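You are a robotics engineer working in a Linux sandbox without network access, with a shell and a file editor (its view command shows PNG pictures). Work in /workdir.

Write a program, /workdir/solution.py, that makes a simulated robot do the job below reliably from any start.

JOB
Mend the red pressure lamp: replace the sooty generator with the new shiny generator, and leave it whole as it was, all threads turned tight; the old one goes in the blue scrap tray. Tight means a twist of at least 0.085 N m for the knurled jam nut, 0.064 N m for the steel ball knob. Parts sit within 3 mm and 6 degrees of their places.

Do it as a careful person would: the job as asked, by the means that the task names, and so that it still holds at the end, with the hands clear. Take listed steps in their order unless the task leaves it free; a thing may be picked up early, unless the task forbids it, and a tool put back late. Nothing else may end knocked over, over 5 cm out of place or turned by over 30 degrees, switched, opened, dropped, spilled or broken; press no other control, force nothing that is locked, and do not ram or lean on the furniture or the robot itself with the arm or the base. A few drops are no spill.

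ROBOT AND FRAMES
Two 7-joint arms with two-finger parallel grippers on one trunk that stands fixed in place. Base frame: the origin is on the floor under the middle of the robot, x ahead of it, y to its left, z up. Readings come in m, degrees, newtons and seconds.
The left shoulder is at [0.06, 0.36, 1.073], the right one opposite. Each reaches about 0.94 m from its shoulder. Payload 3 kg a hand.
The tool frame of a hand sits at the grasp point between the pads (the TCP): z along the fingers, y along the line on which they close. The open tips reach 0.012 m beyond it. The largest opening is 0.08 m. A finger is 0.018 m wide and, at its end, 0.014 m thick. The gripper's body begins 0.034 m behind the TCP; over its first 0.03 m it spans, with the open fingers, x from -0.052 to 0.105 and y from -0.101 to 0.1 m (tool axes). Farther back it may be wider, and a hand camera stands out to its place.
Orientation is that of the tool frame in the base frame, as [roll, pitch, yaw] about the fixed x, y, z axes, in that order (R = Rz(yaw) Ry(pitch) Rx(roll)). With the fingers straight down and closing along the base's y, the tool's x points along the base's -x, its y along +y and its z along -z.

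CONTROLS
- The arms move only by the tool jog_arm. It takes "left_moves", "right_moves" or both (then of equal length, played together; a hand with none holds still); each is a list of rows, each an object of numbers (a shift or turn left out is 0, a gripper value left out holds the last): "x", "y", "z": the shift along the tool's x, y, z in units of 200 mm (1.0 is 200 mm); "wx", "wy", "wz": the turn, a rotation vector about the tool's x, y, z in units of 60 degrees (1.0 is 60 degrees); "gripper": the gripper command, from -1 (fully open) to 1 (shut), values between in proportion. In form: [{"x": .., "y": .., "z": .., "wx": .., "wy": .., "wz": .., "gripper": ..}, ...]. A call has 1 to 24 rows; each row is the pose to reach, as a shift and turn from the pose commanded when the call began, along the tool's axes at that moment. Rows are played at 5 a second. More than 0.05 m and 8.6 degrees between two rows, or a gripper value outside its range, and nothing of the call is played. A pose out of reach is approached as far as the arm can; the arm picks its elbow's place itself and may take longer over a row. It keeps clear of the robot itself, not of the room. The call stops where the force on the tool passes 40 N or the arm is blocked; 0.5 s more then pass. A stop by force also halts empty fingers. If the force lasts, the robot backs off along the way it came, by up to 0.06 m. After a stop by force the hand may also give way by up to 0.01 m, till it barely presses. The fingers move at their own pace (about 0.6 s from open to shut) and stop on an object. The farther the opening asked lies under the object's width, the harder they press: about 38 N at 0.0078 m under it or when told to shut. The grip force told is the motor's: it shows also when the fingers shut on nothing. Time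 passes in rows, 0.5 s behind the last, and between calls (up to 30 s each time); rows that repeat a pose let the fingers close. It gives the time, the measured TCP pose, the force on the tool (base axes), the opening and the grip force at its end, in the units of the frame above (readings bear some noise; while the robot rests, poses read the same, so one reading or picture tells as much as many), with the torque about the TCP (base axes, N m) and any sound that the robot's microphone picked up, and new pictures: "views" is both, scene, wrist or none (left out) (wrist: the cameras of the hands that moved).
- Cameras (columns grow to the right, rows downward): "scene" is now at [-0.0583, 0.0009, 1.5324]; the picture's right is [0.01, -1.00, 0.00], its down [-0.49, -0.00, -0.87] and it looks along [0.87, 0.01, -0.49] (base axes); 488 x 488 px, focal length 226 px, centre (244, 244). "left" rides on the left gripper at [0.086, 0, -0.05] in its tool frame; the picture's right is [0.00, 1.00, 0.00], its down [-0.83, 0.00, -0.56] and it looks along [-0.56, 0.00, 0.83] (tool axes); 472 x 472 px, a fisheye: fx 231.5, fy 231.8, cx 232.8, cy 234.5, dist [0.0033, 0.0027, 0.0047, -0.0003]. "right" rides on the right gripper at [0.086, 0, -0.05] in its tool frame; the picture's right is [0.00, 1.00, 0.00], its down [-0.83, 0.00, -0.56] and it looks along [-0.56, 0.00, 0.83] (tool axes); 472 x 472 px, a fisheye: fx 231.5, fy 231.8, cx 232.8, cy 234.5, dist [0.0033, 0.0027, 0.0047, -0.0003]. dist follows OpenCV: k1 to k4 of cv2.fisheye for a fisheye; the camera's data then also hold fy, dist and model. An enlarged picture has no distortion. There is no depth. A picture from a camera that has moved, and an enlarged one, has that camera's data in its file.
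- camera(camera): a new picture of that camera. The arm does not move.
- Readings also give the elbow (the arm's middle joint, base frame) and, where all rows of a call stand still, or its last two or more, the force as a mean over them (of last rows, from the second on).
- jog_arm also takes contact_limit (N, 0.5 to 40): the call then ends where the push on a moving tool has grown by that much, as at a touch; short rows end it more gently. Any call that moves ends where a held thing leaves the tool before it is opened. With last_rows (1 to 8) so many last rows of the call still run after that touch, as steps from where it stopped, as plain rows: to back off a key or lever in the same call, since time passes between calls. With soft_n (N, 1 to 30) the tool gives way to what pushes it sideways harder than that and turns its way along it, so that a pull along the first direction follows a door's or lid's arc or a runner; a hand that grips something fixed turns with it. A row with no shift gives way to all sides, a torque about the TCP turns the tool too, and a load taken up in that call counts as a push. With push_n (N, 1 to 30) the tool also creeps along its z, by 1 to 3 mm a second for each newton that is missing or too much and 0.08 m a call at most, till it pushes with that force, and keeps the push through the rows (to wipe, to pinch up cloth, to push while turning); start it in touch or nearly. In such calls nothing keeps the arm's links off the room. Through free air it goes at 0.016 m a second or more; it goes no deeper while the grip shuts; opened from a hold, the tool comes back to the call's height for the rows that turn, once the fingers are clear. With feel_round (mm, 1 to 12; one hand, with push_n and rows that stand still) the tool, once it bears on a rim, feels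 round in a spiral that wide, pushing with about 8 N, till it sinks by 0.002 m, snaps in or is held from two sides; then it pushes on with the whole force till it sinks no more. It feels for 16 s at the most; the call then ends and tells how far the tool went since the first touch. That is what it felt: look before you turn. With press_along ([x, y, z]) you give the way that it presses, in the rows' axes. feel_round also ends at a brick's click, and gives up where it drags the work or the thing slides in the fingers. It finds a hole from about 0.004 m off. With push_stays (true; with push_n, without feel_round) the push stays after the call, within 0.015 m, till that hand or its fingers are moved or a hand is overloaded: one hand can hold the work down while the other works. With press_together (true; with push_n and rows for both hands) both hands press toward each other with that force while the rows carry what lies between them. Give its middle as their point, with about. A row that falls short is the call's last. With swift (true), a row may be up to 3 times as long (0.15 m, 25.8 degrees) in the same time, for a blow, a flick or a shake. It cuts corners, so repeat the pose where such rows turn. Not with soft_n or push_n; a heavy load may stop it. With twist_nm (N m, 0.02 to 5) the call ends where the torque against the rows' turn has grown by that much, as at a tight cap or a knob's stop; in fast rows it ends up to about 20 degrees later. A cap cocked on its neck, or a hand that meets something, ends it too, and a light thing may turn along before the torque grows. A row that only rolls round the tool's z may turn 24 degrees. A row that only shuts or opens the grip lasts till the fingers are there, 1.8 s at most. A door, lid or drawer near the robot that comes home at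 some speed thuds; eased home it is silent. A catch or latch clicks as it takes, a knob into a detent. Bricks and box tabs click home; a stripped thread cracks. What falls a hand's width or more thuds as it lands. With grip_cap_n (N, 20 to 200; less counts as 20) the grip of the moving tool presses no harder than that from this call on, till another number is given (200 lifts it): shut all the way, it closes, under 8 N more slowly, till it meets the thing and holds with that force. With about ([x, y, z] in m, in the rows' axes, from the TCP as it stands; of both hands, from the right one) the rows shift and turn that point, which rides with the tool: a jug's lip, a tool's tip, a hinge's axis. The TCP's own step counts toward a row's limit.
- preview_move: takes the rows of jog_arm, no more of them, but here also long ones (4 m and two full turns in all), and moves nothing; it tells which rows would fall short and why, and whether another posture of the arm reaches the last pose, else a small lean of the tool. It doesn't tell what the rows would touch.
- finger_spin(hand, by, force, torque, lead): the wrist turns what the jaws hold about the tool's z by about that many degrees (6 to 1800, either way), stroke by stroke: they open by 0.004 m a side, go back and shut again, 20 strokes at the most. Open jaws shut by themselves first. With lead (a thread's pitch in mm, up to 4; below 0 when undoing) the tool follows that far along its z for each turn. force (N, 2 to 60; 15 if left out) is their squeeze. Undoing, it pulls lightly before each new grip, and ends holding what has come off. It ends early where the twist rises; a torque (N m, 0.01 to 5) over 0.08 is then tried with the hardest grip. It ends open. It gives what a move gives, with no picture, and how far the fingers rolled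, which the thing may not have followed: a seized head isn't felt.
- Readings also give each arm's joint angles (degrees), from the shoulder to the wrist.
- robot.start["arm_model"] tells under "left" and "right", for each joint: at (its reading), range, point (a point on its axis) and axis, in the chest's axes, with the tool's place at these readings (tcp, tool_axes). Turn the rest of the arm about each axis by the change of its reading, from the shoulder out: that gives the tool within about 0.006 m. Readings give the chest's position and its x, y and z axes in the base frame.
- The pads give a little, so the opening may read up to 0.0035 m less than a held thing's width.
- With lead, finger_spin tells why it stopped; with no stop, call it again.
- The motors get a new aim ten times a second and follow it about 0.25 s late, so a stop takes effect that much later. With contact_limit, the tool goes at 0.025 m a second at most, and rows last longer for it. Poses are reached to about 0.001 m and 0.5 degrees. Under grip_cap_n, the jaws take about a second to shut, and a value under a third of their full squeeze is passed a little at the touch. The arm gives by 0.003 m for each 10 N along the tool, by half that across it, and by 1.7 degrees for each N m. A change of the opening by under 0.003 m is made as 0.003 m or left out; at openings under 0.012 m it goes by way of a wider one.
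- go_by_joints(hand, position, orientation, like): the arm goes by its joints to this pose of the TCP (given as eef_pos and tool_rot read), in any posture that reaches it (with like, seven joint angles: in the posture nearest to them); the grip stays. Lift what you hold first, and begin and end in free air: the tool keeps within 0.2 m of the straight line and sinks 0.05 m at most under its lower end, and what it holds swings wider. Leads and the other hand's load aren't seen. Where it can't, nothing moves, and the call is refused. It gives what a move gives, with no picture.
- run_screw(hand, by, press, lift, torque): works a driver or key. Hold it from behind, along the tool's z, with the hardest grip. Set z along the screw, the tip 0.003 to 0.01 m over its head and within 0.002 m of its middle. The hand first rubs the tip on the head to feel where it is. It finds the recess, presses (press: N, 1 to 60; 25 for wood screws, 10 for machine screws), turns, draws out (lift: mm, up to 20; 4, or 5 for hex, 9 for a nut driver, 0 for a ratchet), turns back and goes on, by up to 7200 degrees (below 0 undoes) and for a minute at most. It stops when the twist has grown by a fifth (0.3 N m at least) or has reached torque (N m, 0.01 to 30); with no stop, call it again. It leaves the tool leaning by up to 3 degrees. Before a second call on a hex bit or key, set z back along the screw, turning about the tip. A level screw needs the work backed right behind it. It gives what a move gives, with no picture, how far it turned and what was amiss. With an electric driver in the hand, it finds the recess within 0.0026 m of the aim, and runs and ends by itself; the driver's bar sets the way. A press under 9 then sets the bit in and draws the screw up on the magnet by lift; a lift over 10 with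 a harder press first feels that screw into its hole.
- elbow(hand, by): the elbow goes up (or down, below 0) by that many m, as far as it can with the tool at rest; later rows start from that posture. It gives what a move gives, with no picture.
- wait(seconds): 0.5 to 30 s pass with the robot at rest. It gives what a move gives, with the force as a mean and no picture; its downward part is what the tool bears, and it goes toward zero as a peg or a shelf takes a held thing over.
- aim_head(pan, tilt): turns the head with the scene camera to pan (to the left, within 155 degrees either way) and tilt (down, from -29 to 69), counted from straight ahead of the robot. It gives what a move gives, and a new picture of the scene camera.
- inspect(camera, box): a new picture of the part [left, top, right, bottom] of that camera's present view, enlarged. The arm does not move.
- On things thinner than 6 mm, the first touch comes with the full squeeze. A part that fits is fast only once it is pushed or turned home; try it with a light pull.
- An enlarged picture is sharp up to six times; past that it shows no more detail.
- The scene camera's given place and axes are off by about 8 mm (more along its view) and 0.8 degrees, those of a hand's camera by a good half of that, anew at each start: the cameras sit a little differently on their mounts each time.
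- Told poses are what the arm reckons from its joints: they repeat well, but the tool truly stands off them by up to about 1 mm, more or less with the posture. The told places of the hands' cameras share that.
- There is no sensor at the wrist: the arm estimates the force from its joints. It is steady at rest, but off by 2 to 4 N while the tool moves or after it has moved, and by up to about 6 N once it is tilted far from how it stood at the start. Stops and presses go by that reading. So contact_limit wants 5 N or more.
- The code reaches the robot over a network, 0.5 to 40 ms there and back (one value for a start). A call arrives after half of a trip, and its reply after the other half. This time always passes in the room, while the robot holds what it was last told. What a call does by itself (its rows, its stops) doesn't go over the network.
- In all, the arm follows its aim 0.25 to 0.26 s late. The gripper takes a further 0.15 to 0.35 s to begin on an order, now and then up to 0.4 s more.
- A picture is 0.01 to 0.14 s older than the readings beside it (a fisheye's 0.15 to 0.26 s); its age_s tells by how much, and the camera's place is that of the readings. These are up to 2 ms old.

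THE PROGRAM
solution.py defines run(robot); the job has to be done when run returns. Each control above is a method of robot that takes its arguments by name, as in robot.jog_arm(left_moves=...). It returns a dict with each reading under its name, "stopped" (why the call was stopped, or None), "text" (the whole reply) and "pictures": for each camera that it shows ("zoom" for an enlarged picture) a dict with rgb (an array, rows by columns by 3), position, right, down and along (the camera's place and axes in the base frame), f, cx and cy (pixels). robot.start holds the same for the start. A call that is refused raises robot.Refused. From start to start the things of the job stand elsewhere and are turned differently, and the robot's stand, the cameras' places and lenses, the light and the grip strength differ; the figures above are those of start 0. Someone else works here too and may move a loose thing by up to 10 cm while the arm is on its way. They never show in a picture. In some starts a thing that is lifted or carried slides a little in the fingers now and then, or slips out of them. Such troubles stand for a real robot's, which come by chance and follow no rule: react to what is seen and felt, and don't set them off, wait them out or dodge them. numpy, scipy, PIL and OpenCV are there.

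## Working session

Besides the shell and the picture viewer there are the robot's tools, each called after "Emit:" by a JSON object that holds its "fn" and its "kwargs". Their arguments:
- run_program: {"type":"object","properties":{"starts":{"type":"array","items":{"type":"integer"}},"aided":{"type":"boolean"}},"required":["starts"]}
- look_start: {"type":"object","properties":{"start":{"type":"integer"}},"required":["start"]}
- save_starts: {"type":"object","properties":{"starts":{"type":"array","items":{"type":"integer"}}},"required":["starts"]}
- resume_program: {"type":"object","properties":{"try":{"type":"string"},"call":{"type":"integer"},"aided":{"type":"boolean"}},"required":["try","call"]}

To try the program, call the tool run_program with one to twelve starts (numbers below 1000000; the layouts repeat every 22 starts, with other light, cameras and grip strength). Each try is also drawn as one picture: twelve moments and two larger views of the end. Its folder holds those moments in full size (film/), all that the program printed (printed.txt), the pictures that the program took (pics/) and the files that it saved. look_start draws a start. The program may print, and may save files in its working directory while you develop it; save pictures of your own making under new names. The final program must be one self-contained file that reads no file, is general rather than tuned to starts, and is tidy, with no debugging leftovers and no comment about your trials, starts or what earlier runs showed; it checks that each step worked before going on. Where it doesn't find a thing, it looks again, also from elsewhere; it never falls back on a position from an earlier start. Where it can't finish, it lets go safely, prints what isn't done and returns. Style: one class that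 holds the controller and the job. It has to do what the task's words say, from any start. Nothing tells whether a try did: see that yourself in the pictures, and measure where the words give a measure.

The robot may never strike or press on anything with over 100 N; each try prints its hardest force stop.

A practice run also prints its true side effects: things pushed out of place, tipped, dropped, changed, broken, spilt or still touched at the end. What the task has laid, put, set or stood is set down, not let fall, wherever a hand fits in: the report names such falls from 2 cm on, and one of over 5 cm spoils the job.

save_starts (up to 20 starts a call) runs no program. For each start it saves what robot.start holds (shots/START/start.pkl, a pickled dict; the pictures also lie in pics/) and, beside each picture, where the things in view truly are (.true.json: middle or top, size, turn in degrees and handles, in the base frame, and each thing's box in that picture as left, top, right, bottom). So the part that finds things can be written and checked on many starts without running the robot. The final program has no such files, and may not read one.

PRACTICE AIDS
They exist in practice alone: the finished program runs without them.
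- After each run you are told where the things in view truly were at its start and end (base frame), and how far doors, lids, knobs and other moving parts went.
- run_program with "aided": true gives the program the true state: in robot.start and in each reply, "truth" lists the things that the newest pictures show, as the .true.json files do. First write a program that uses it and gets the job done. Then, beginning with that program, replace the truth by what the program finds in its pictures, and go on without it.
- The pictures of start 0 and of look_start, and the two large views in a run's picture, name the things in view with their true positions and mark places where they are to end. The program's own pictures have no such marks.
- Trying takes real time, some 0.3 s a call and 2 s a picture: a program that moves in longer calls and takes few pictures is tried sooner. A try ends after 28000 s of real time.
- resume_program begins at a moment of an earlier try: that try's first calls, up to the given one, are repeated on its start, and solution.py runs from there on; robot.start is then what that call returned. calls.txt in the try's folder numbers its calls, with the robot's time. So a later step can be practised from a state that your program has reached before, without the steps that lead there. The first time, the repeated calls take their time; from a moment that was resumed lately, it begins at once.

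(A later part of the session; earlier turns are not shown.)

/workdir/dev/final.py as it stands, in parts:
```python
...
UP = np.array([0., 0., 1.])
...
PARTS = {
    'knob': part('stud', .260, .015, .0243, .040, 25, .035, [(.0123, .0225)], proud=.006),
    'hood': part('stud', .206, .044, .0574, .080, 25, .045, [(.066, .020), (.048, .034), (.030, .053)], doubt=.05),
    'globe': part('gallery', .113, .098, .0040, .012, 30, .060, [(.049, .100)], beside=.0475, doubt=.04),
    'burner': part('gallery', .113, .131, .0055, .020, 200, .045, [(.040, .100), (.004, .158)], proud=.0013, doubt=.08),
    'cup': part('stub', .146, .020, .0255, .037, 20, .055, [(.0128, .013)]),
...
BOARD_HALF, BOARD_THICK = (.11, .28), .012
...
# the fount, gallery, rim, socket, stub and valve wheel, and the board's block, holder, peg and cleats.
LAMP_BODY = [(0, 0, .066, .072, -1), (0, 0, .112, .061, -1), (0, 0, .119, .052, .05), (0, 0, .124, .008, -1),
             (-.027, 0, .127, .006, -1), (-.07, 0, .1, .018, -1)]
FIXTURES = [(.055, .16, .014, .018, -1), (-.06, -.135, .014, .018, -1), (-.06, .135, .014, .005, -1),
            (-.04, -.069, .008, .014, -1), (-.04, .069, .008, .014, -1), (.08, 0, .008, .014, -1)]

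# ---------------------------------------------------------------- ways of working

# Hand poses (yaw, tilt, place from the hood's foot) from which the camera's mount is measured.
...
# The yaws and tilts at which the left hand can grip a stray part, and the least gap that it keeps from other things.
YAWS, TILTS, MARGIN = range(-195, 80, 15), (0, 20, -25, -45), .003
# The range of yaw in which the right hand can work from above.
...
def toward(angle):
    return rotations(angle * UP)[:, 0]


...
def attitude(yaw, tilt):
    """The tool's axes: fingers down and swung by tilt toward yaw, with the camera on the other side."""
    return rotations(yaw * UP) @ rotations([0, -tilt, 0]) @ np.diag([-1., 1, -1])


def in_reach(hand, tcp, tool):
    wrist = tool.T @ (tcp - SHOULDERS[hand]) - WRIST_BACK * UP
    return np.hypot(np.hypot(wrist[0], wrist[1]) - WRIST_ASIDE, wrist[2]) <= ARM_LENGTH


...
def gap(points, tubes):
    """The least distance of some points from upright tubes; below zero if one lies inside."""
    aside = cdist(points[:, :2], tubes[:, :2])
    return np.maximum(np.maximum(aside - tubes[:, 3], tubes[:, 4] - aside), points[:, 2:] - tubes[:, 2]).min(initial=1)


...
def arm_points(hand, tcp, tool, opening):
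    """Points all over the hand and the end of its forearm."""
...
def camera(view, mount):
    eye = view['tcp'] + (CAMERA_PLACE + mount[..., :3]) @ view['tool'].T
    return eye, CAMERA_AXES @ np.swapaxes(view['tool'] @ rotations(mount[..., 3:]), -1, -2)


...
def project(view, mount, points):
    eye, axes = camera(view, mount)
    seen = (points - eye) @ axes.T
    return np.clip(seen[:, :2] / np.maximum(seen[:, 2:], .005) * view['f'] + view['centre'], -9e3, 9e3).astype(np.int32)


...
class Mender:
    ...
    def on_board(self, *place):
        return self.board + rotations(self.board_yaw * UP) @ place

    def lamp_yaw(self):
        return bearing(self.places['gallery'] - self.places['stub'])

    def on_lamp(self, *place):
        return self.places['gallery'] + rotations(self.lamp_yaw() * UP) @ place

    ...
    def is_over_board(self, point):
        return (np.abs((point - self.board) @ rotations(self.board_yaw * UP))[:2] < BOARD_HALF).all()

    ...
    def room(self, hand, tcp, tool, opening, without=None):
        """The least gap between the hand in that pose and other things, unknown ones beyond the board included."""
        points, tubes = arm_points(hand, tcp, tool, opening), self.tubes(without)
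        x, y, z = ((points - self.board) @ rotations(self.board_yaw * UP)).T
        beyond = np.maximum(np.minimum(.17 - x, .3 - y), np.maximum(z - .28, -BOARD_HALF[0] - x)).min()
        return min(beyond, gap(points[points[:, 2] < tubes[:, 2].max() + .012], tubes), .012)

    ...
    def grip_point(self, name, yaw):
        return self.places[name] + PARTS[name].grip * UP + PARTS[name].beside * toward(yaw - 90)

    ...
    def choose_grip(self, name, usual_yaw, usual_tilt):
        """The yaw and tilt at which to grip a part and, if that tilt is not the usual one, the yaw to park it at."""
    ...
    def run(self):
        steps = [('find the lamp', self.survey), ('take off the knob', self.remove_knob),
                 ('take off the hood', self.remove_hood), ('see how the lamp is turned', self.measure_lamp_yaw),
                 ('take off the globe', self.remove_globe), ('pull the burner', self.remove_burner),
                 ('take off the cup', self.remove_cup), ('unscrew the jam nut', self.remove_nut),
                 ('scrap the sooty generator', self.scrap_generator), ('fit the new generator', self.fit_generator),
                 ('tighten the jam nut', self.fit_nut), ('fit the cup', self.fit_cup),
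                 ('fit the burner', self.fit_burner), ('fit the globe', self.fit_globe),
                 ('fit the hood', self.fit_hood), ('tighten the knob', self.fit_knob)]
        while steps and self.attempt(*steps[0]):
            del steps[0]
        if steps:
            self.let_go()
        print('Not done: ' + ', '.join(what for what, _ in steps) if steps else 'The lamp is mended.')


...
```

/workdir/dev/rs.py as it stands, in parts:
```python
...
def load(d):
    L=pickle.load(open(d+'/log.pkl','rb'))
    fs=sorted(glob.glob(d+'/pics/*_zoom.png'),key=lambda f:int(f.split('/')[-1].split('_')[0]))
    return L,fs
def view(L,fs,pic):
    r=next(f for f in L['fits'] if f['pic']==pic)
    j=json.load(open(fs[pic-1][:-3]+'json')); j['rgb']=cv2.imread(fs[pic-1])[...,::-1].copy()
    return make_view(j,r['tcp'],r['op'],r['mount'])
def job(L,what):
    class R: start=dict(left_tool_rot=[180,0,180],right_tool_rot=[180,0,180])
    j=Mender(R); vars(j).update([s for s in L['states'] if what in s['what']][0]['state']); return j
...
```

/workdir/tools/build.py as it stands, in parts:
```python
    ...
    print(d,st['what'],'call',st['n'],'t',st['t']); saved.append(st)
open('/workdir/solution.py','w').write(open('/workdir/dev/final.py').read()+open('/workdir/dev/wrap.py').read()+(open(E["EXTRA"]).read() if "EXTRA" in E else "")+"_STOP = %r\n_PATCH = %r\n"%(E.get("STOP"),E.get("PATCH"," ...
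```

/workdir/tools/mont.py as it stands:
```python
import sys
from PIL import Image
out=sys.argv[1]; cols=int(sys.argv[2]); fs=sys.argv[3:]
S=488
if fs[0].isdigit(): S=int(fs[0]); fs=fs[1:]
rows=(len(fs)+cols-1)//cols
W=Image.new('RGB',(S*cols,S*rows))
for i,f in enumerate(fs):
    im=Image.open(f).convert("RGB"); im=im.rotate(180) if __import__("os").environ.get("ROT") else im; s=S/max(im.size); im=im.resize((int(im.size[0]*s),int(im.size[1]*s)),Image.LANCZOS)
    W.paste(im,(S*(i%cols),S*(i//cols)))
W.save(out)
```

```bash
cd /workdir; cat > /tmp/a.py <<'E'
import sys; sys.path.insert(0,'/workdir/dev')
from rs import *
L=pickle.load(open('/workdir/runs/049_start41/log.pkl','rb'))
for st in ('tighten the knob',):
  j=job(L,st); j.places['knob']=j.on_board(-.081,.042,0); print(j.lamp_yaw())
  for tilt in (0,10,20,30,45,60,-15,-25,-35,-45,-60):
    r=[]
    for yaw in YAWS:
        tcp,tool=j.grip_point('knob',yaw),attitude(yaw,tilt)
        if in_reach('left',tcp,tool): r.append((round(j.room('left',tcp,tool,.04,'knob')*1000),yaw))
    print(tilt,sorted(r)[::-1][:5])
  try: print(j.choose_grip('knob',-75,0))
  except Exception as e: print(e)
E
python3 /tmp/a.py; ls runs/058_start63/pics | tail -40 | grep png | tr '\n' ' '; cat runs/058_start63/printed.txt
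```

```text
-1.9141933326104665
0 [(-29, -30), (-31, -15), (-32, -45), (-36, 0), (-36, -60)]
10 [(-19, -30), (-22, -15), (-23, -45), (-26, 15), (-26, -75)]
20 [(-11, -15), (-16, -30), (-16, -45), (-17, 0), (-18, -60)]
30 [(-4, -45), (-7, -60), (-10, -15), (-11, 0), (-11, -30)]
45 [(0, -45), (-2, -30), (-7, -60), (-11, 0), (-11, -15)]
60 [(-1, -45), (-2, -30), (-7, -60), (-11, 0), (-11, -15)]
-15 [(-27, -165), (-35, -150), (-46, -180), (-56, 15), (-57, -135)]
-25 [(-25, -150), (-27, -165), (-46, -180), (-47, -135), (-52, 75)]
-35 [(-17, -150), (-27, -165), (-38, -135), (-42, 75), (-42, -180)]
-45 [(-17, -150), (-23, -165), (-25, -195), (-28, -180), (-31, -135)]
-60 [(-11, -180), (-11, -195), (-13, -165), (-17, -150), (-21, -135)]
the hand has no room round the knob
617_zoom.png 621_zoom.png 628_zoom.png 635_zoom.png 644_zoom.png 649_zoom.png 650_zoom.png 651_zoom.png 652_zoom.png 653_zoom.png 654_zoom.png 655_zoom.png 656_zoom.png 657_zoom.png 658_zoom.png 659_zoom.png 660_zoom.png 661_zoom.png 662_zoom.png 663_zoom.png Trying to tighten the knob: the knob is not between the fingers
Trying to tighten the knob: the hand has no room round the knob
Trying to tighten the knob: the hand has no room round the knob
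Trying to tighten the knob: the hand has no room round the knob
Not done: tighten the knob
```

```bash
cd /workdir; grep -h "Trying to" runs/0[3-6]*/printed.txt | grep -v slipped | sort | uniq -c | sort -rn | head -20; cat > /tmp/mc.py <<'E'
import sys; sys.path.insert(0,'/workdir/dev')
from rs import *
L=pickle.load(open('/workdir/runs/049_start41/log.pkl','rb'))
rng=np.random.default_rng(0)
for st,name,yaw,tilt in [('tighten the knob','knob',-75,0),('fit the hood','hood',-70,0),('fit the globe','globe',-150,-45),('fit the cup','cup',25,0),('tighten the jam','nut',-120,-45),('fit the new','new generator',60,0)]:
    j=job(L,st); home=j.places[name].copy(); res=[]
    tubes=j.tubes(name)
    while len(res)<40:
        p=home+rng.uniform(.03,.1)*toward(rng.uniform(0,360)); p[2]=j.board[2]
        if not j.is_over_board(p): continue
        low=tubes[tubes[:,2]>p[2]+.004]
        if (np.linalg.norm(low[:,:2]-p[:2],axis=1)-low[:,3]).min()<PARTS[name].radius+.003:
            res.append(None) if rng.random()<.02 else 0
            continue
        j.places[name]=p
        try: res.append(j.choose_grip(name,yaw,tilt)[1])
        except RuntimeError: res.append('no')
    print(name,{k:res.count(k) for k in set(res)})
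E
time OMP_NUM_THREADS=1 python3 /tmp/mc.py
```

```text
     14 Trying to find the lamp: the red lamp is nowhere to be seen
      7 Trying to take off the knob: the hand has no room round the knob
      5 Trying to scrap the sooty generator: the right hand falls short of its aim
      4 Trying to tighten the knob: the hand has no room round the knob
      4 Trying to tighten the jam nut: the hand has no room round the nut
      4 Trying to scrap the sooty generator: the old generator is not between the fingers
      3 Trying to unscrew the jam nut: the hand has no room round the nut
      3 Trying to tighten the knob: the knob is not between the fingers
      3 Trying to tighten the jam nut: the nut is nowhere to be seen
      3 Trying to tighten the jam nut: the nut does not go into its place
      3 Trying to take off the knob: the knob is not seen standing anywhere
      3 Trying to take off the globe: the globe is nowhere to be seen
      3 Trying to take off the globe: the globe does not go into its place
      3 Trying to take off the cup: the hand has no room round the cup
      3 Trying to scrap the sooty generator: the hand has no room round the old generator
      3 Trying to fit the globe: the globe is not seen standing anywhere
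      3 Trying to fit the burner: the burner does not go into its place
      3 Trying to find the lamp: stopped in row 9 (left hand): the force on the tool passed its limit at 40 N (the readings are from after the stop); the commanded pose is now the measured one
      2 Trying to scrap the sooty generator: stopped in row 2 (right hand): the force on the tool passed its limit at 40 N (the readings are from after the stop); the commanded pose is now the measured one
      1 Trying to tighten the jam nut: the nut does not tighten
knob {0: 18, None: 1, 20: 11, 'no': 10}
hood {'no': 17, 0: 11, 20: 12}
globe {None: 7, 0: 3, 'no': 5, -45: 17, 20: 8}
cup {'no': 36, None: 4}
nut {'no': 34, None: 1, -45: 5}
new generator {0: 26, 20: 14}
real	0m27.696s
user	0m19.540s
sys	0m8.149s
```

```bash
cd /workdir; python3 - <<'E'
import pickle,glob,numpy as np,sys
sys.path.insert(0,'dev'); import final
for f in sorted(glob.glob('runs/0[345]*/log.pkl')):
    try: L=pickle.load(open(f,'rb'))
    except Exception as e: continue
    S=[s for s in L['states']]
    if len([s for s in S if s.get('tag','start')=='start'])<8: continue
    ev=[]
    for r in L['fits']:
        if np.max(r['spread'][:2])>.1 and r['name']!='board' and r['name'] not in ev: ev.append(r['name'])
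    tr=[l.split("'")[1][:40] for l in open(f[:-7]+'log.txt') if l.startswith('TROUBLE') and "'" in l]
    print(f[5:-8],ev,sorted(set(tr))[:3])
E
grep -c . /dev/null; for r in runs/050_* runs/058_*; do echo "$r $(tail -1 $r/calls.txt | cut -d' ' -f1) $(grep Trying $r/printed.txt | head -1 | cut -c1-90)"; done
```

```text
0
runs/050_start20 641 Trying to fit the hood: the hood slipped out of the fingers
runs/050_start21 628 
runs/050_start37 622 
runs/050_start44 626 
runs/050_start45 667 
runs/050_start46 833 Trying to fit the burner: the burner does not go into its place
runs/050_start47 627 
runs/050_start48 707 Trying to fit the burner: the burner slipped out of the fingers
runs/050_start52 671 
runs/050_start56 631 
runs/050_start60 667 
runs/050_start62 621 
runs/058_start42 631 
runs/058_start43 634 
runs/058_start49 250 Trying to take off the knob: the knob slipped out of the fingers
runs/058_start50 648 
runs/058_start51 629 
runs/058_start53 629 
runs/058_start54 404 Trying to scrap the sooty generator: the old generator slipped out of the fingers
runs/058_start57 626 
runs/058_start58 652 
runs/058_start59 624 
runs/058_start61 628 
runs/058_start63 628 Trying to tighten the knob: the knob is not between the fingersTraceback (most recent call last):
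  File "<stdin>", line 6, in <module>
TypeError: list indices must be integers or slices, not str
```

```bash
cd /workdir; cat > /tmp/a.py <<'E'
import sys; sys.path.insert(0,'/workdir/dev')
from rs import *
L=pickle.load(open('/workdir/runs/049_start41/log.pkl','rb'))
j=job(L,'tighten the knob'); j.places['knob']=j.on_board(-.081,.042,0)
T=j.tubes('knob')
for tilt,yaw,up,out in [(20,-15,0,0),(20,-30,0,0),(30,-45,0,0),(30,-37,0,0),(30,-30,0,0),(30,-30,.004,.004),(30,-40,.004,.004),(35,-40,.004,.004),(35,-30,.004,0),(45,-45,0,0),(45,-30,0,0)]:
    tcp,tool=j.grip_point('knob',yaw)+up*UP-out*toward(yaw),attitude(yaw,tilt)
    P=arm_points('left',tcp,tool,.04)
    res=[]
    for t in T:
        a=np.linalg.norm(P[:,:2]-t[:2],axis=1); g=np.maximum(np.maximum(a-t[3],t[4]-a),P[:,2]-t[2]); i=g.argmin()
        if g[i]<.004: res.append((round(g[i]*1000),np.round((t[:3]-j.board)*1000).astype(int).tolist(),np.round((P[i]-tcp)@tool*1000).astype(int).tolist(),round((P[i,2]-j.board[2])*1000)))
    i=P[:,2].argmin()
    print(tilt,yaw,up,out,'low',np.round((P[i]-j.board)*1000),res)
E
python3 /tmp/a.py; python3 - <<'E'
import json,glob
for n in (19,):
    T={}
    for f in glob.glob(f'/workdir/shots/{n}/pics/*.true.json'):
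        for t in json.load(open(f))['things']: T[t['name']]=t
    for k,t in T.items():
        if any(w in k for w in ('wheel','table','bench','board','fount','card')): print(t)
E
python3 tools/mont.py /tmp/m.png 3 500 runs/058_start63/pics/{644,662,663}_zoom.png
```

```text
20 -15 0 0 low [-91.  24.   0.] [(-7, [0, -2, 112], [-56, -22, -50], 81), (2, [0, -2, 119], [-56, -22, -50], 81), (-10, [-70, 0, 100], [-43, -30, -57], 83), (-11, [1, -3, 226], [-56, -22, -50], 81)]
20 -30 0 0 low [-96.  27.   0.] [(-4, [0, -2, 112], [-56, 0, -50], 81), (-16, [-70, 0, 100], [-50, -30, -50], 79), (-1, [-40, 69, 8], [-10, 35, 12], 7), (-8, [1, -3, 226], [-56, 0, -50], 81)]
30 -45 0 0 low [-185.  111.   -4.] [(2, [0, -2, 66], [-10, 27, 12], 10), (-4, [-70, 0, 100], [-56, -22, -50], 86), (-1, [-40, 69, 8], [-3, 35, 12], 6), (0, [1, -3, 226], [-56, 30, -50], 86)]
30 -37 0 0 low [-194.   95.   -4.] [(-7, [-70, 0, 100], [-56, -30, -50], 86), (0, [-40, 69, 8], [-3, 35, 12], 6), (3, [1, -3, 226], [-56, 15, -50], 86)]
30 -30 0 0 low [-199.   81.   -4.] [(-11, [-70, 0, 100], [-56, -30, -50], 86), (2, [-40, 69, 8], [-10, 35, 12], 10), (4, [1, -3, 226], [-56, 0, -50], 86)]
30 -30 0.004 0.004 low [-203.   83.    0.] [(-7, [-70, 0, 100], [-56, -30, -50], 90)]
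30 -40 0.004 0.004 low [-194.  104.    0.] [(-2, [-70, 0, 100], [-56, -22, -50], 90), (2, [-40, 69, 8], [-3, 35, 12], 10)]
35 -40 0.004 0.004 low [-192.  103.  -10.] [(3, [-40, 69, 8], [-3, 35, 12], 11)]
35 -30 0.004 0 low [-197.   80.  -10.] [(-4, [-70, 0, 100], [-56, -30, -50], 92), (3, [-40, 69, 8], [-3, 35, 12], 11)]
45 -45 0 0 low [-179.  104.  -34.] [(1, [0, -2, 66], [-10, 28, 12], 14), (0, [-40, 69, 8], [3, 35, 12], 4)]
45 -30 0 0 low [-191.   77.  -34.] [(-2, [-70, 0, 100], [-10, -28, 12], 14), (1, [-40, 69, 8], [-3, 35, 12], 9)]
```

View /tmp/m.png

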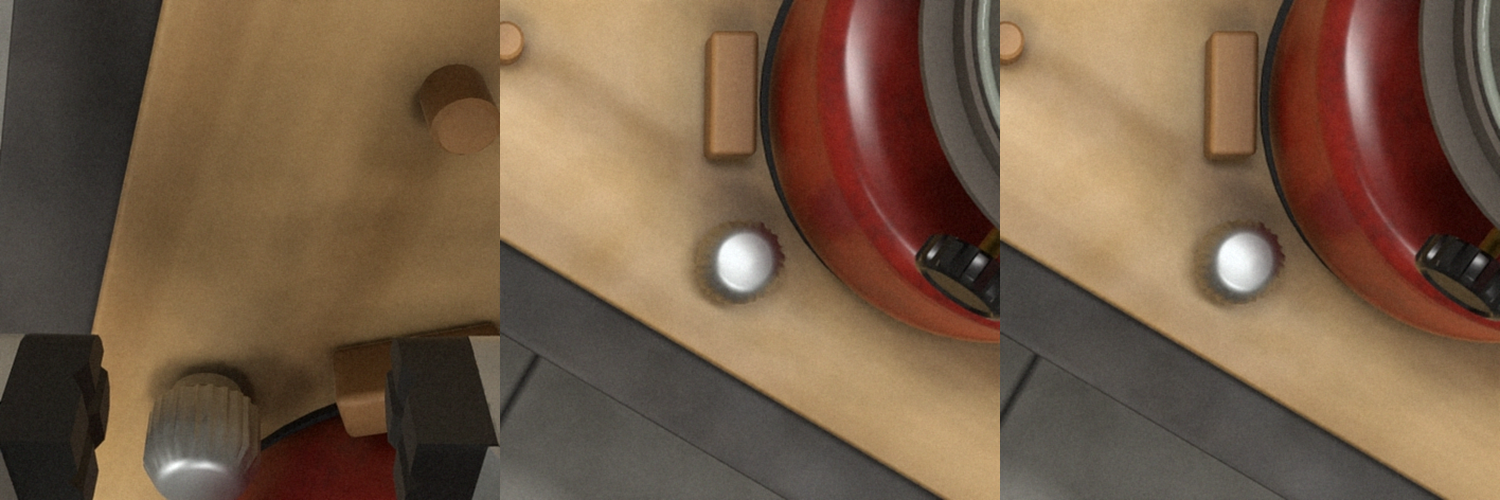

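```bash
cd /workdir; cat > /tmp/w.py <<'E'
import sys; sys.path.insert(0,'/workdir/dev')
from rs import *
L,fs=load('runs/049_start41'); j=job(L,'take off the globe')
ims=[]
c=j.on_lamp(-.07,0,.088)
for r in L['fits']:
    if r['pic']>24 or r['pic'] in [i[0] for i in ims]: continue
    v=view(L,fs,r['pic']); m=j.mount
    p=project(v,m,c[None])[0]; n=len(v['rgb'])
    if not(40<p[0]<n-40 and 40<p[1]<n-40): continue
    im=v['rgb'].copy(); s=4
    im=cv2.resize(im,None,fx=s,fy=s,interpolation=cv2.INTER_CUBIC); v=dict(v,f=v['f']*s,centre=np.array(v['centre'])*s+1.5)
    for x,col in ((-.066,(0,255,0)),(-.074,(0,255,255))):
        ring=np.array([j.on_lamp(x,.012*np.cos(a),.086+.012*np.sin(a)) for a in np.linspace(0,6.29,30)])
        cv2.polylines(im,[project(v,m,ring)],True,col,1)
    h=int(v['f']*.035/np.linalg.norm(c-camera(v,m)[0])); p=p*s
    crop=im[max(p[1]-h,0):p[1]+h,max(p[0]-h,0):p[0]+h]
    ims.append((r['pic'],cv2.resize(crop,(300,300))))
print([i[0] for i in ims])
ims=[i[1] for i in ims][:12]; ims+=[ims[0]*0]*(12-len(ims))
cv2.imwrite('/tmp/m.png',np.vstack([np.hstack(ims[:6]),np.hstack(ims[6:])])[...,::-1])
E
python3 /tmp/w.py
```

```text
[6, 9, 10, 11, 12, 17, 18, 19, 22, 23]
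```

View /tmp/m.png

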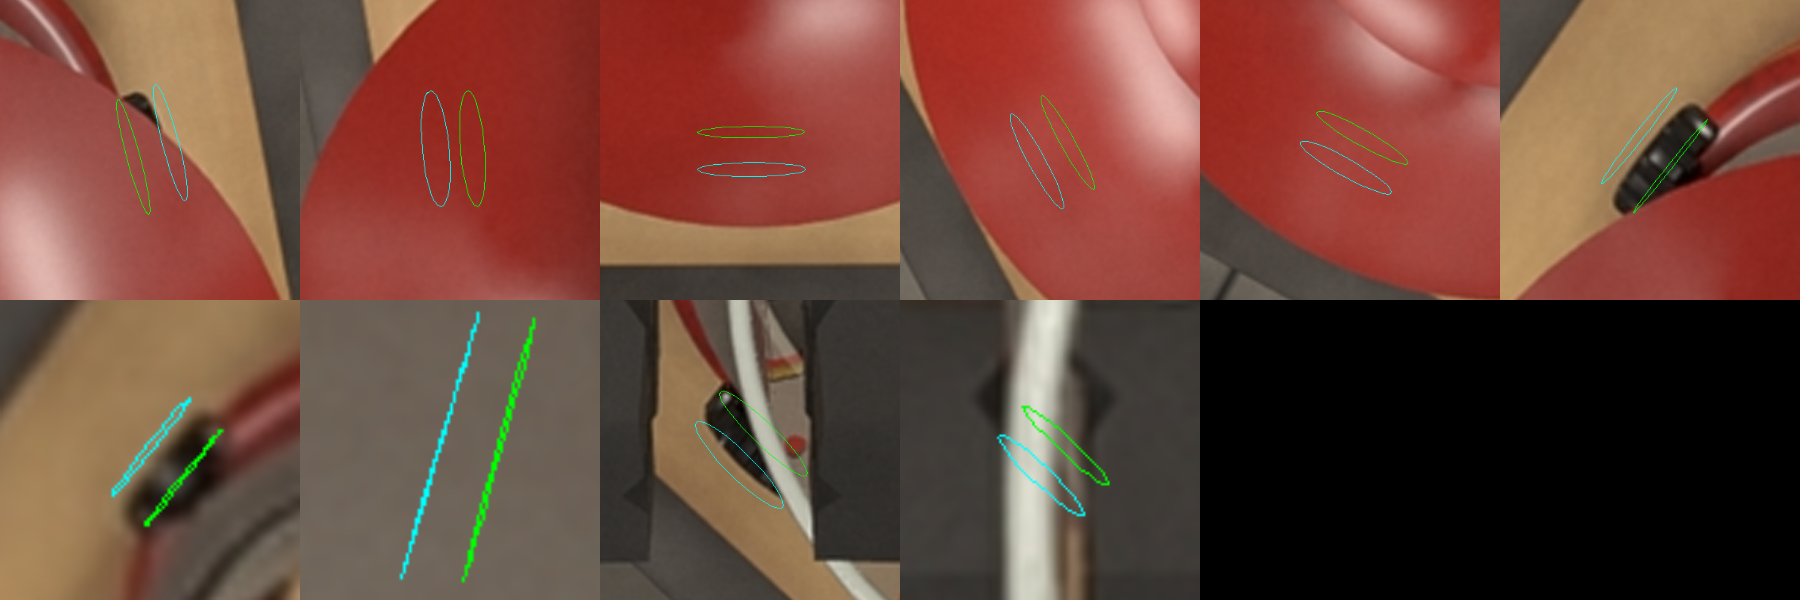

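```bash
cd /workdir; python3 - <<'E'
p='dev/final.py'; s=open(p).read()
a=s.index("LAMP_BODY = ["); b=s.index("# ---------------------------------------------------------------- ways of working")
s=s[:a]+'''LAMP_BODY = [(0, 0, .066, .072, -1), (0, 0, .112, .061, -1), (0, 0, .119, .052, .05), (0, 0, .124, .008, -1),
             (-.027, 0, .127, .006, -1)] + [(-.068, y, .1, .007, -1) for y in (-.009, 0, .009)]
FIXTURES = [(.055, .16, .014, .018, -1), (-.06, -.135, .014, .018, -1), (-.06, .135, .014, .005, -1)]
FIXTURES += [(.081 * np.cos(angle), .081 * np.sin(angle), .008, .008, -1)
             for angle in np.radians(np.add.outer((-120, 0, 120), (-8, 0, 8))).flat]

'''+s[b:]
s=s.replace("YAWS, TILTS, MARGIN = range(-195, 80, 15), (0, 20, -25, -45), .003","YAWS, TILTS, MARGIN = range(-195, 80, 10), (0, 20, 32, -25, -45), .002")
s=s.replace('''        return min(beyond, gap(points[points[:, 2] < tubes[:, 2].max() + .012], tubes), .012)''','''        beneath = (z + BOARD_THICK * (x < -BOARD_HALF[0] - .01))[np.linalg.norm(points - tcp, axis=1) > .06].min()
        return min(beyond, beneath, gap(points[points[:, 2] < tubes[:, 2].max() + .012], tubes), .012)''')
open(p,'w').write(s)
E
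cat > /tmp/a.py <<'E'
import sys; sys.path.insert(0,'/workdir/dev')
from rs import *
L=pickle.load(open('/workdir/runs/049_start41/log.pkl','rb'))
j=job(L,'tighten the knob')
for p in [(-.081,.042),(-.085,.045),(-.09,.055),(-.09,.03),(-.095,.01),(-.06,.09),(-.03,.1),(-.01,.11),(-.08,.07)]:
    j.places['knob']=j.on_board(*p,0); t=time.process_time()
    try: print(p,j.choose_grip('knob',-75,0),round(time.process_time()-t,1))
    except Exception as e: print(p,e)
E
OMP_NUM_THREADS=1 python3 /tmp/a.py; OMP_NUM_THREADS=1 python3 /tmp/mc.py
```

```text
(-0.081, 0.042) the hand has no room round the knob
(-0.085, 0.045) (-25, 32, -5) 0.6
(-0.09, 0.055) (-35, 20, -95) 0.5
(-0.09, 0.03) (-35, 32, -5) 0.6
(-0.095, 0.01) the hand has no room round the knob
(-0.06, 0.09) (-55, 20, -95) 0.5
(-0.03, 0.1) the hand has no room round the knob
(-0.01, 0.11) the hand has no room round the knob
(-0.08, 0.07) (-35, 20, -95) 0.5
knob {0: 20, None: 1, 32: 1, 'no': 5, 20: 13}
hood {32: 8, 0: 11, 20: 12, 'no': 9}
globe {None: 7, 32: 4, 'no': 1, -45: 24, 20: 4}
cup {None: 4, 'no': 36}
nut {None: 3, -45: 6, 'no': 31}
new generator {0: 25, None: 1, 20: 11, 'no': 3}
```

```bash
cd /workdir; cd dev; OMP_NUM_THREADS=1 python3 faults.py 2>&1 | grep -v "^   calls\|slipped out" | cut -c1-110 | awk '!/mended/ || 1' | paste -sd' ' | sed 's/The lamp is mended./OK\n/g' | cut -c1-250; cd ..; for r in runs/050_start{45,52,60} runs/058_start{50,58,43}; do echo $r $(awk '$4=="inspect"{c++; if(c==6) printf "%s ", $1; next} {c=0}' $r/calls.txt); done; awk 'length>120' dev/final.py; python3 -m pyflakes dev/final.py 2>&1 | head
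```

```text
  moved knob [-0.038  0.095  0.   ] Trying to tighten the knob: the hand has no room round the knob Trying to tighten the knob: the hand has no room round the knob Trying to tighten the knob: the hand has no room round the knob Trying to tighten the 
   moved nut [-0.045 -0.092  0.   ] OK
   moved cup [0.058 0.07  0.   ] Trying to fit the cup: the hand has no room round the cup Trying to fit the cup: the hand has no room round the cup Trying to fit the cup: the hand has no room round the cup Trying to fit the cup: the hand has no room
   moved globe [0.055 0.12  0.   ] OK
   moved burner [0.055 0.11  0.   ] OK
   moved new generator [-0.01  -0.115  0.004] OK
   slipped knob [-0.088  0.105  0.   ] OK
   slipped hood [ 0.00000000e+00 -1.04083409e-17  2.06000000e-01] OK
   slipped globe [0.00000000e+00 8.67361738e-18 1.13000000e-01] OK
   slipped burner [ 0.0000000e+00 -3.2959746e-17  1.1430000e-01] OK
   slipped cup [-2.70000000e-02  3.46944695e-18  1.46000000e-01] OK
   slipped nut [-2.70000000e-02 -1.04083409e-17  1.21500000e-01] OK
   slipped new generator [-0.06  -0.135  0.004] OK
   slipped nut [ 0.005 -0.032  0.115] OK
   slipped cup [ 2.8000000e-02 -6.9388939e-18  1.1500000e-01] OK
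   slipped burner [0.055 0.16  0.003] OK
   slipped globe [0.055 0.16  0.   ] OK
   slipped hood [-0.047  0.22   0.   ] OK
   slipped knob [-0.088  0.105  0.   ] OK
   slipped old OK
   dropped nut (-0.027, -0.12) 90 56 Trying to tighten the jam nut: the nut is not seen standing anywhere Trying to tighten the jam nut: the nut is not seen standing anywhere Trying to tighten the jam nut: the nut is not seen standing anywhere Not do
runs/050_start45
runs/050_start52
runs/050_start60
runs/058_start50
runs/058_start58
runs/058_start43
python3.13: No module named pyflakes
```

```bash
cd /workdir; for r in runs/0[3-5]*; do [ -f $r/calls.txt ] || continue; n=$(tail -1 $r/calls.txt | cut -d' ' -f1); f=$(head -1 $r/calls.txt | cut -d' ' -f1); s=$(awk '$4=="inspect"{c++; if(c==5) printf "%s ", $1; next} {c=0}' $r/calls.txt); echo "$r $f-$n [$s] $(grep Trying $r/printed.txt | head -1 | cut -c11-70)"; done | awk '{split($2,a,"-"); if (a[2]>200) print}' | grep -v "\[\] $" | cut -c6-150; echo; for r in runs/0[3-5]*; do n=$(tail -1 $r/calls.txt | cut -d' ' -f1); [ "$n" -gt 550 ] && echo $r; done | wc -l
```

```text
041_start13 1-664 [] find the lamp: the red lamp is nowhere to be seen
041_start18 1-488 [364 372 380 392 409 425 437 454 469 481 ] tighten the jam nut: the nut slipped out of the fingers
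043_start11 1-340 [295 309 323 ] unscrew the jam nut: the nut slipped out of the fingers
043_start12 1-367 [] take off the globe: the globe slipped out of the fingers
043_start14 1-682 [] fit the new generator: the new generator slipped out of the 
043_start16 1-367 [317 ] scrap the sooty generator: the old generator slipped out of 
043_start2 1-757 [651 683 704 ] tighten the knob: the knob slipped out of the fingers
043_start4 1-721 [] take off the globe: the globe slipped out of the fingers
043_start5 1-944 [] take off the hood: the hood slipped out of the fingers
043_start9 1-677 [] fit the cup: the cup slipped out of the fingers
045_start33 1-300 [111 127 143 159 176 192 208 224 241 257 273 289 ] take off the globe: the globe slipped out of the fingers
047_start18 1-396 [364 381 ] tighten the jam nut: the hand has no room round the nut
048_start18 1-679 [364 ] tighten the jam nut: the nut does not stay in one place
049_start28 1-758 [569 585 601 617 634 650 666 682 699 715 731 747 ] fit the globe: the globe slipped out of the fingers
049_start41 1-740 [150 ] pull the burner: the burner slipped out of the fingers
050_start20 1-641 [] fit the hood: the hood slipped out of the fingers
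050_start46 1-833 [] fit the burner: the burner does not go into its place
050_start48 1-707 [647 663 679 695 ] fit the burner: the burner slipped out of the fingers
057_start48 1-563 [] fit the burner: the burner does not snap home
058_start49 1-250 [61 77 93 109 126 142 158 174 191 207 223 239 ] take off the knob: the knob slipped out of the fingers
058_start54 1-404 [326 346 381 ] scrap the sooty generator: the old generator slipped out of 
058_start63 1-628 [615 ] tighten the knob: the knob is not between the fingers
059_start54 1-325 [] scrap the sooty generator: the right hand falls short of its

80
```

```bash
cd /workdir; diff dev/final_v8.py dev/final.py | grep '^>' | cut -c3- | sed -n 1,260p
```

```text
TRAY_SIDES, TRAY_RIM, ROD_SIDES = (.09, .125), .018, (.011, .082)
             (-.027, 0, .127, .006, -1)] + [(-.068, y, .1, .007, -1) for y in (-.009, 0, .009)]
FIXTURES = [(.055, .16, .014, .018, -1), (-.06, -.135, .014, .018, -1), (-.06, .135, .014, .005, -1)]
FIXTURES += [(.081 * np.cos(angle), .081 * np.sin(angle), .008, .008, -1)
             for angle in np.radians(np.add.outer((-120, 0, 120), (-8, 0, 8))).flat]
# The yaws and tilts at which the left hand can grip a stray part, and the least gap that it keeps from other things.
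YAWS, TILTS, MARGIN = range(-195, 80, 10), (0, 20, 32, -25, -45), .002
# The range of yaw in which the right hand can work from above.
RIGHT_YAWS = (-105, 125)
def hulls(tubes, z):
    """The convex pieces that upright tubes make above a height."""
    ring = np.array([toward(angle) for angle in range(0, 360, 15)])
    return [np.vstack([level(tube, end) + tube[3] * ring for end in (z, tube[2])])
            for tube in tubes if tube[2] > z + .005]


def find_patches(view, mask, z, sides, slack):
    """The patches of a mask that are like a rectangle with those sides at height z, the best first."""
    patches = []
    for contour in cv2.findContours(mask.astype(np.uint8), cv2.RETR_EXTERNAL, cv2.CHAIN_APPROX_SIMPLE)[0]:
            middle, size, angle = cv2.minAreaRect(corners[:, :2].astype(np.float32))
            misfit = np.abs(np.sort(size) - sides).max()
            if misfit < slack:
                inside = cv2.drawContours(np.zeros(mask.shape, np.uint8), [contour], -1, 1, cv2.FILLED)
                patches.append(SimpleNamespace(misfit=misfit, middle=level(middle, z), inside=inside,
                                               yaw=angle + 90 * (size[1] > size[0])))
    return sorted(patches, key=lambda patch: patch.misfit)


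def find_tray(view, z):
    """The blue tray whose rim is at height z, with the covered share of its floor, or None."""
    blue = colour_mask(view, 2, 1.25)
    for tray in find_patches(view, cv2.morphologyEx(blue, cv2.MORPH_CLOSE, np.ones((25, 25))), z, TRAY_SIDES, .025):
        depth = cv2.distanceTransform(tray.inside, cv2.DIST_L2, 5)
        floor = (depth >= .35 * depth.max()) * view['free'] > 0
        tray.covered = (floor > blue).sum() / max(floor.sum(), 1)
        return tray
    return None


def find_rods(view, z):
    """What looks like the sooty generator lying at height z: dark and grey, with wood round it."""
    red, green, blue = cv2.split(cv2.GaussianBlur(view['rgb'].astype(np.float32), (0, 0), 1.) + 4)
    dark = red < .55 * cv2.morphologyEx(red, cv2.MORPH_CLOSE, np.ones((int(view['f'] / 12),) * 2))
    grey, wood = ((green > .65 * red) & (low * red < blue) & (blue < high * red) for low, high in ((.5, 1.15), (0, .8)))
    for rod in find_patches(view, dark * grey * view['free'] > 0, z, ROD_SIDES, .009):
        distance = cv2.distanceTransform(1 - np.pad(rod.inside, 50), cv2.DIST_L2, 5) / np.sqrt(rod.inside.sum())
        if np.pad(wood, 50)[(distance > .15) & (distance < .3)].mean() > .75:
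            yield rod
        # The yaw at which to park the part in the left hand before it can be gripped properly, or None.
        self.park_yaw = None
                self.aims[hand] = yaw, tilt
    def is_over_board(self, point):
        return (np.abs((point - self.board) @ rotations(self.board_yaw * UP))[:2] < BOARD_HALF).all()

        return level(point, self.board[2] - (0 if self.is_over_board(point) else BOARD_THICK))
        beneath = (z + BOARD_THICK * (x < -BOARD_HALF[0] - .01))[np.linalg.norm(points - tcp, axis=1) > .06].min()
        return min(beyond, beneath, gap(points[points[:, 2] < tubes[:, 2].max() + .012], tubes), .012)
        leave_out(view, self.mount, hulls(hidden, foot[2]))
    def clear_yaw(self, name, foot, usual, tilt):
        """The yaw, near the usual one, that leaves the left hand most room round a part at foot, or None."""
            tcp, tool = self.grip_point(name, yaw) + foot - self.places[name], attitude(yaw, tilt)
        return max((yaw for yaw in rooms if rooms[yaw] >= MARGIN), default=None,
                   key=lambda yaw: rooms[yaw] - 1e-5 * abs(yaw - usual))
    def choose_grip(self, name, usual_yaw, usual_tilt):
        """The yaw and tilt at which to grip a part and, if that tilt is not the usual one, the yaw to park it at."""
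        if not self.is_astray(name):
            return usual_yaw, usual_tilt, None
        for tilt in (usual_tilt, *TILTS):
            yaw = self.clear_yaw(name, self.places[name], usual_yaw, tilt)
            if yaw is not None:
                park_yaw = None if tilt == usual_tilt else self.clear_yaw(name, self.parking(name), yaw, tilt)
                if tilt == usual_tilt or park_yaw is not None:
                    return yaw, tilt, park_yaw
        raise RuntimeError(f'the hand has no room round the {name}')

    def take(self, name, yaw, tilt=0):
        """Gets a part into the left hand. One that can't be gripped at that tilt is first brought back to its place."""
        for _ in range(3):
            if not self.held['left']:
                self.pick(name, yaw, tilt)
            if self.park_yaw is None:
                return
            self.park(self.park_yaw)
        raise RuntimeError(f'the {name} does not stay at its place')

    def pick(self, name, usual_yaw, usual_tilt):
        """Grips a part: follows it if it has been moved, loosens it if it is fitted."""
            foot, (yaw, tilt, self.park_yaw) = self.places[name], self.choose_grip(name, usual_yaw, usual_tilt)
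    def grasp(self, name, hand='left', slack=.003):
        if abs(self.now[hand + '_opening'] - PARTS[name].width) > slack:
        self.places[name] = self.seat(name)
    def see_tray(self, point, size=.25):
        return find_tray(self.look(point, size, 'right'), self.board[2] + TRAY_RIM)

    def see_rod(self, point, size=.15):
        """The sooty generator where it lies on the board, clear of other things, or None."""
        view, tubes = self.look(point, size, 'right'), self.tubes('old generator')
        leave_out(view, np.zeros(6), hulls(tubes[tubes[:, 3] > .03], self.board[2]))
        return next((rod for rod in find_rods(view, self.board[2] + .003)
                     if self.is_over_board(rod.middle) and gap(rod.middle[None], tubes) > .005), None)

    def look_round(self, see):
        """What the right hand's camera first sees in that way from some places over the board, or None."""
        for place in ((-.06, -.19, .24), (0, -.25, .3), (-.03, -.12, .3)):
            self.move(level(self.tcp('right'), max(self.tcp('right')[2], self.board[2] + .2)), hand='right')
            self.move(self.on_board(*place), 40, 0, 'right')
            found = see(level(self.tcp('right'), self.board[2]), .45)
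            if found:
                return found
        return None

    def look_for_tray(self):
        self.tray = self.look_round(self.see_tray)
        if not self.tray:
            raise RuntimeError('the blue tray is nowhere to be seen')
        return self.tray

    def rod_pose(self, name, rod):
        """TCP and yaw at which the right hand has most room to grip the lying generator from above."""
        poses = [(level(rod.middle + along * toward(yaw), self.board[2] + .013), yaw)
                 for yaw in (wrap(rod.yaw), wrap(rod.yaw + 180)) if RIGHT_YAWS[0] < yaw < RIGHT_YAWS[1]
                 for along in (0, .011, -.011, .022, -.022, .033, -.033)]
        rooms = [self.room('right', point, leaned('right', point, attitude(yaw, 0)), .02, name) - 1e-5 * abs(yaw - 30)
                 - .1 * apart(point, rod.middle) for point, yaw in poses]
        if max(rooms) < -MARGIN:
            raise RuntimeError(f'the hand has no room round the {name}')
        return poses[np.argmax(rooms)]

    def pick_up_generator(self, name, rod):
        """The right hand takes the generator from where it lies on the board, by its tube or its wider collar."""
        point, yaw = self.rod_pose(name, rod)
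        self.move(level(point, self.board[2] + .2), yaw, 0, 'right', opening=.02)
        self.move(point + .1 * UP, hand='right')
        expected, rod = rod, self.see_rod(rod.middle)
        if not rod or apart(rod.middle, expected.middle) > .015:
            raise RuntimeError(f'the {name} does not stay in one place')
        point += rod.middle - expected.middle
        self.move(point + .01 * UP, hand='right', contact_limit=8)
        self.move(point - .005 * UP, hand='right', step=.002, contact_limit=5)
        if self.tcp('right')[2] > point[2] + .004:
            raise RuntimeError(f'something is in the way of the {name}')
        self.move(level(point, max(point[2], self.tcp('right')[2])), hand='right')
        self.places[name] = rod.middle - ROD_SIDES[1] / 2 * toward(yaw)
        self.grasp(name, 'right', .0047)
        self.rise(.03, 'right', step=.005)

    def recover_generator(self, name):
        """Gets the generator that has been lost back into the right hand, unless it is seen in the tray."""
        tray, rod = self.look_for_tray(), self.look_round(self.see_rod)
        if rod:
            self.pick_up_generator(name, rod)
        elif tray.covered < COVERED:
            self.rest_right()
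            self.places[name] = self.seat(name)
            self.travel(self.seat(name) + .14 * UP, self.lamp_yaw())
            if not self.find(name):
                raise RuntimeError(f'the {name} is neither in the lamp nor seen on the board')
            self.draw_generator(name)
        if not self.held['right']:
            (self.recover_generator if name in self.lost else self.draw_generator)(name)
        if self.held['right']:
        along = np.linalg.norm(self.held['right'].foot) - ROD_SIDES[1] / 2
        poses = [(tray.middle + (along + shift) * toward(yaw), yaw, 2e-5 * abs(yaw - yaws[0]) + .1 * abs(shift))
                 for yaw in yaws if yaw > RIGHT_YAWS[0] for shift in (0, -.008, .008)]
```

```bash
cd /workdir; sed -i 's/for yaw in yaws if yaw > RIGHT_YAWS\[0\] for shift/for yaw in yaws if RIGHT_YAWS[0] < yaw < RIGHT_YAWS[1] for shift/' dev/final.py; grep -n "RIGHT_YAWS" dev/final.py; awk 'length>120' dev/final.py; cd dev; OMP_NUM_THREADS=1 python3 mock.py 0 3 7 2>&1 | grep -v "^   " ; cd ..; cp dev/final.py dev/final_v9.py; cp dev/final.py solution.py; python3 -c "import solution"
```

```text
140:RIGHT_YAWS = (-105, 125)
1173:                 for yaw in (wrap(rod.yaw), wrap(rod.yaw + 180)) if RIGHT_YAWS[0] < yaw < RIGHT_YAWS[1]
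1227:                 for yaw in yaws if RIGHT_YAWS[0] < yaw < RIGHT_YAWS[1] for shift in (0, -.008, .008)]
The lamp is mended.
0 [0.755 0.16  0.832] calls 607 looks 86 t 798
The lamp is mended.
3 [0.705 0.01  0.832] calls 607 looks 86 t 796
The lamp is mended.
7 [0.655 0.01  0.832] calls 607 looks 86 t 793
```

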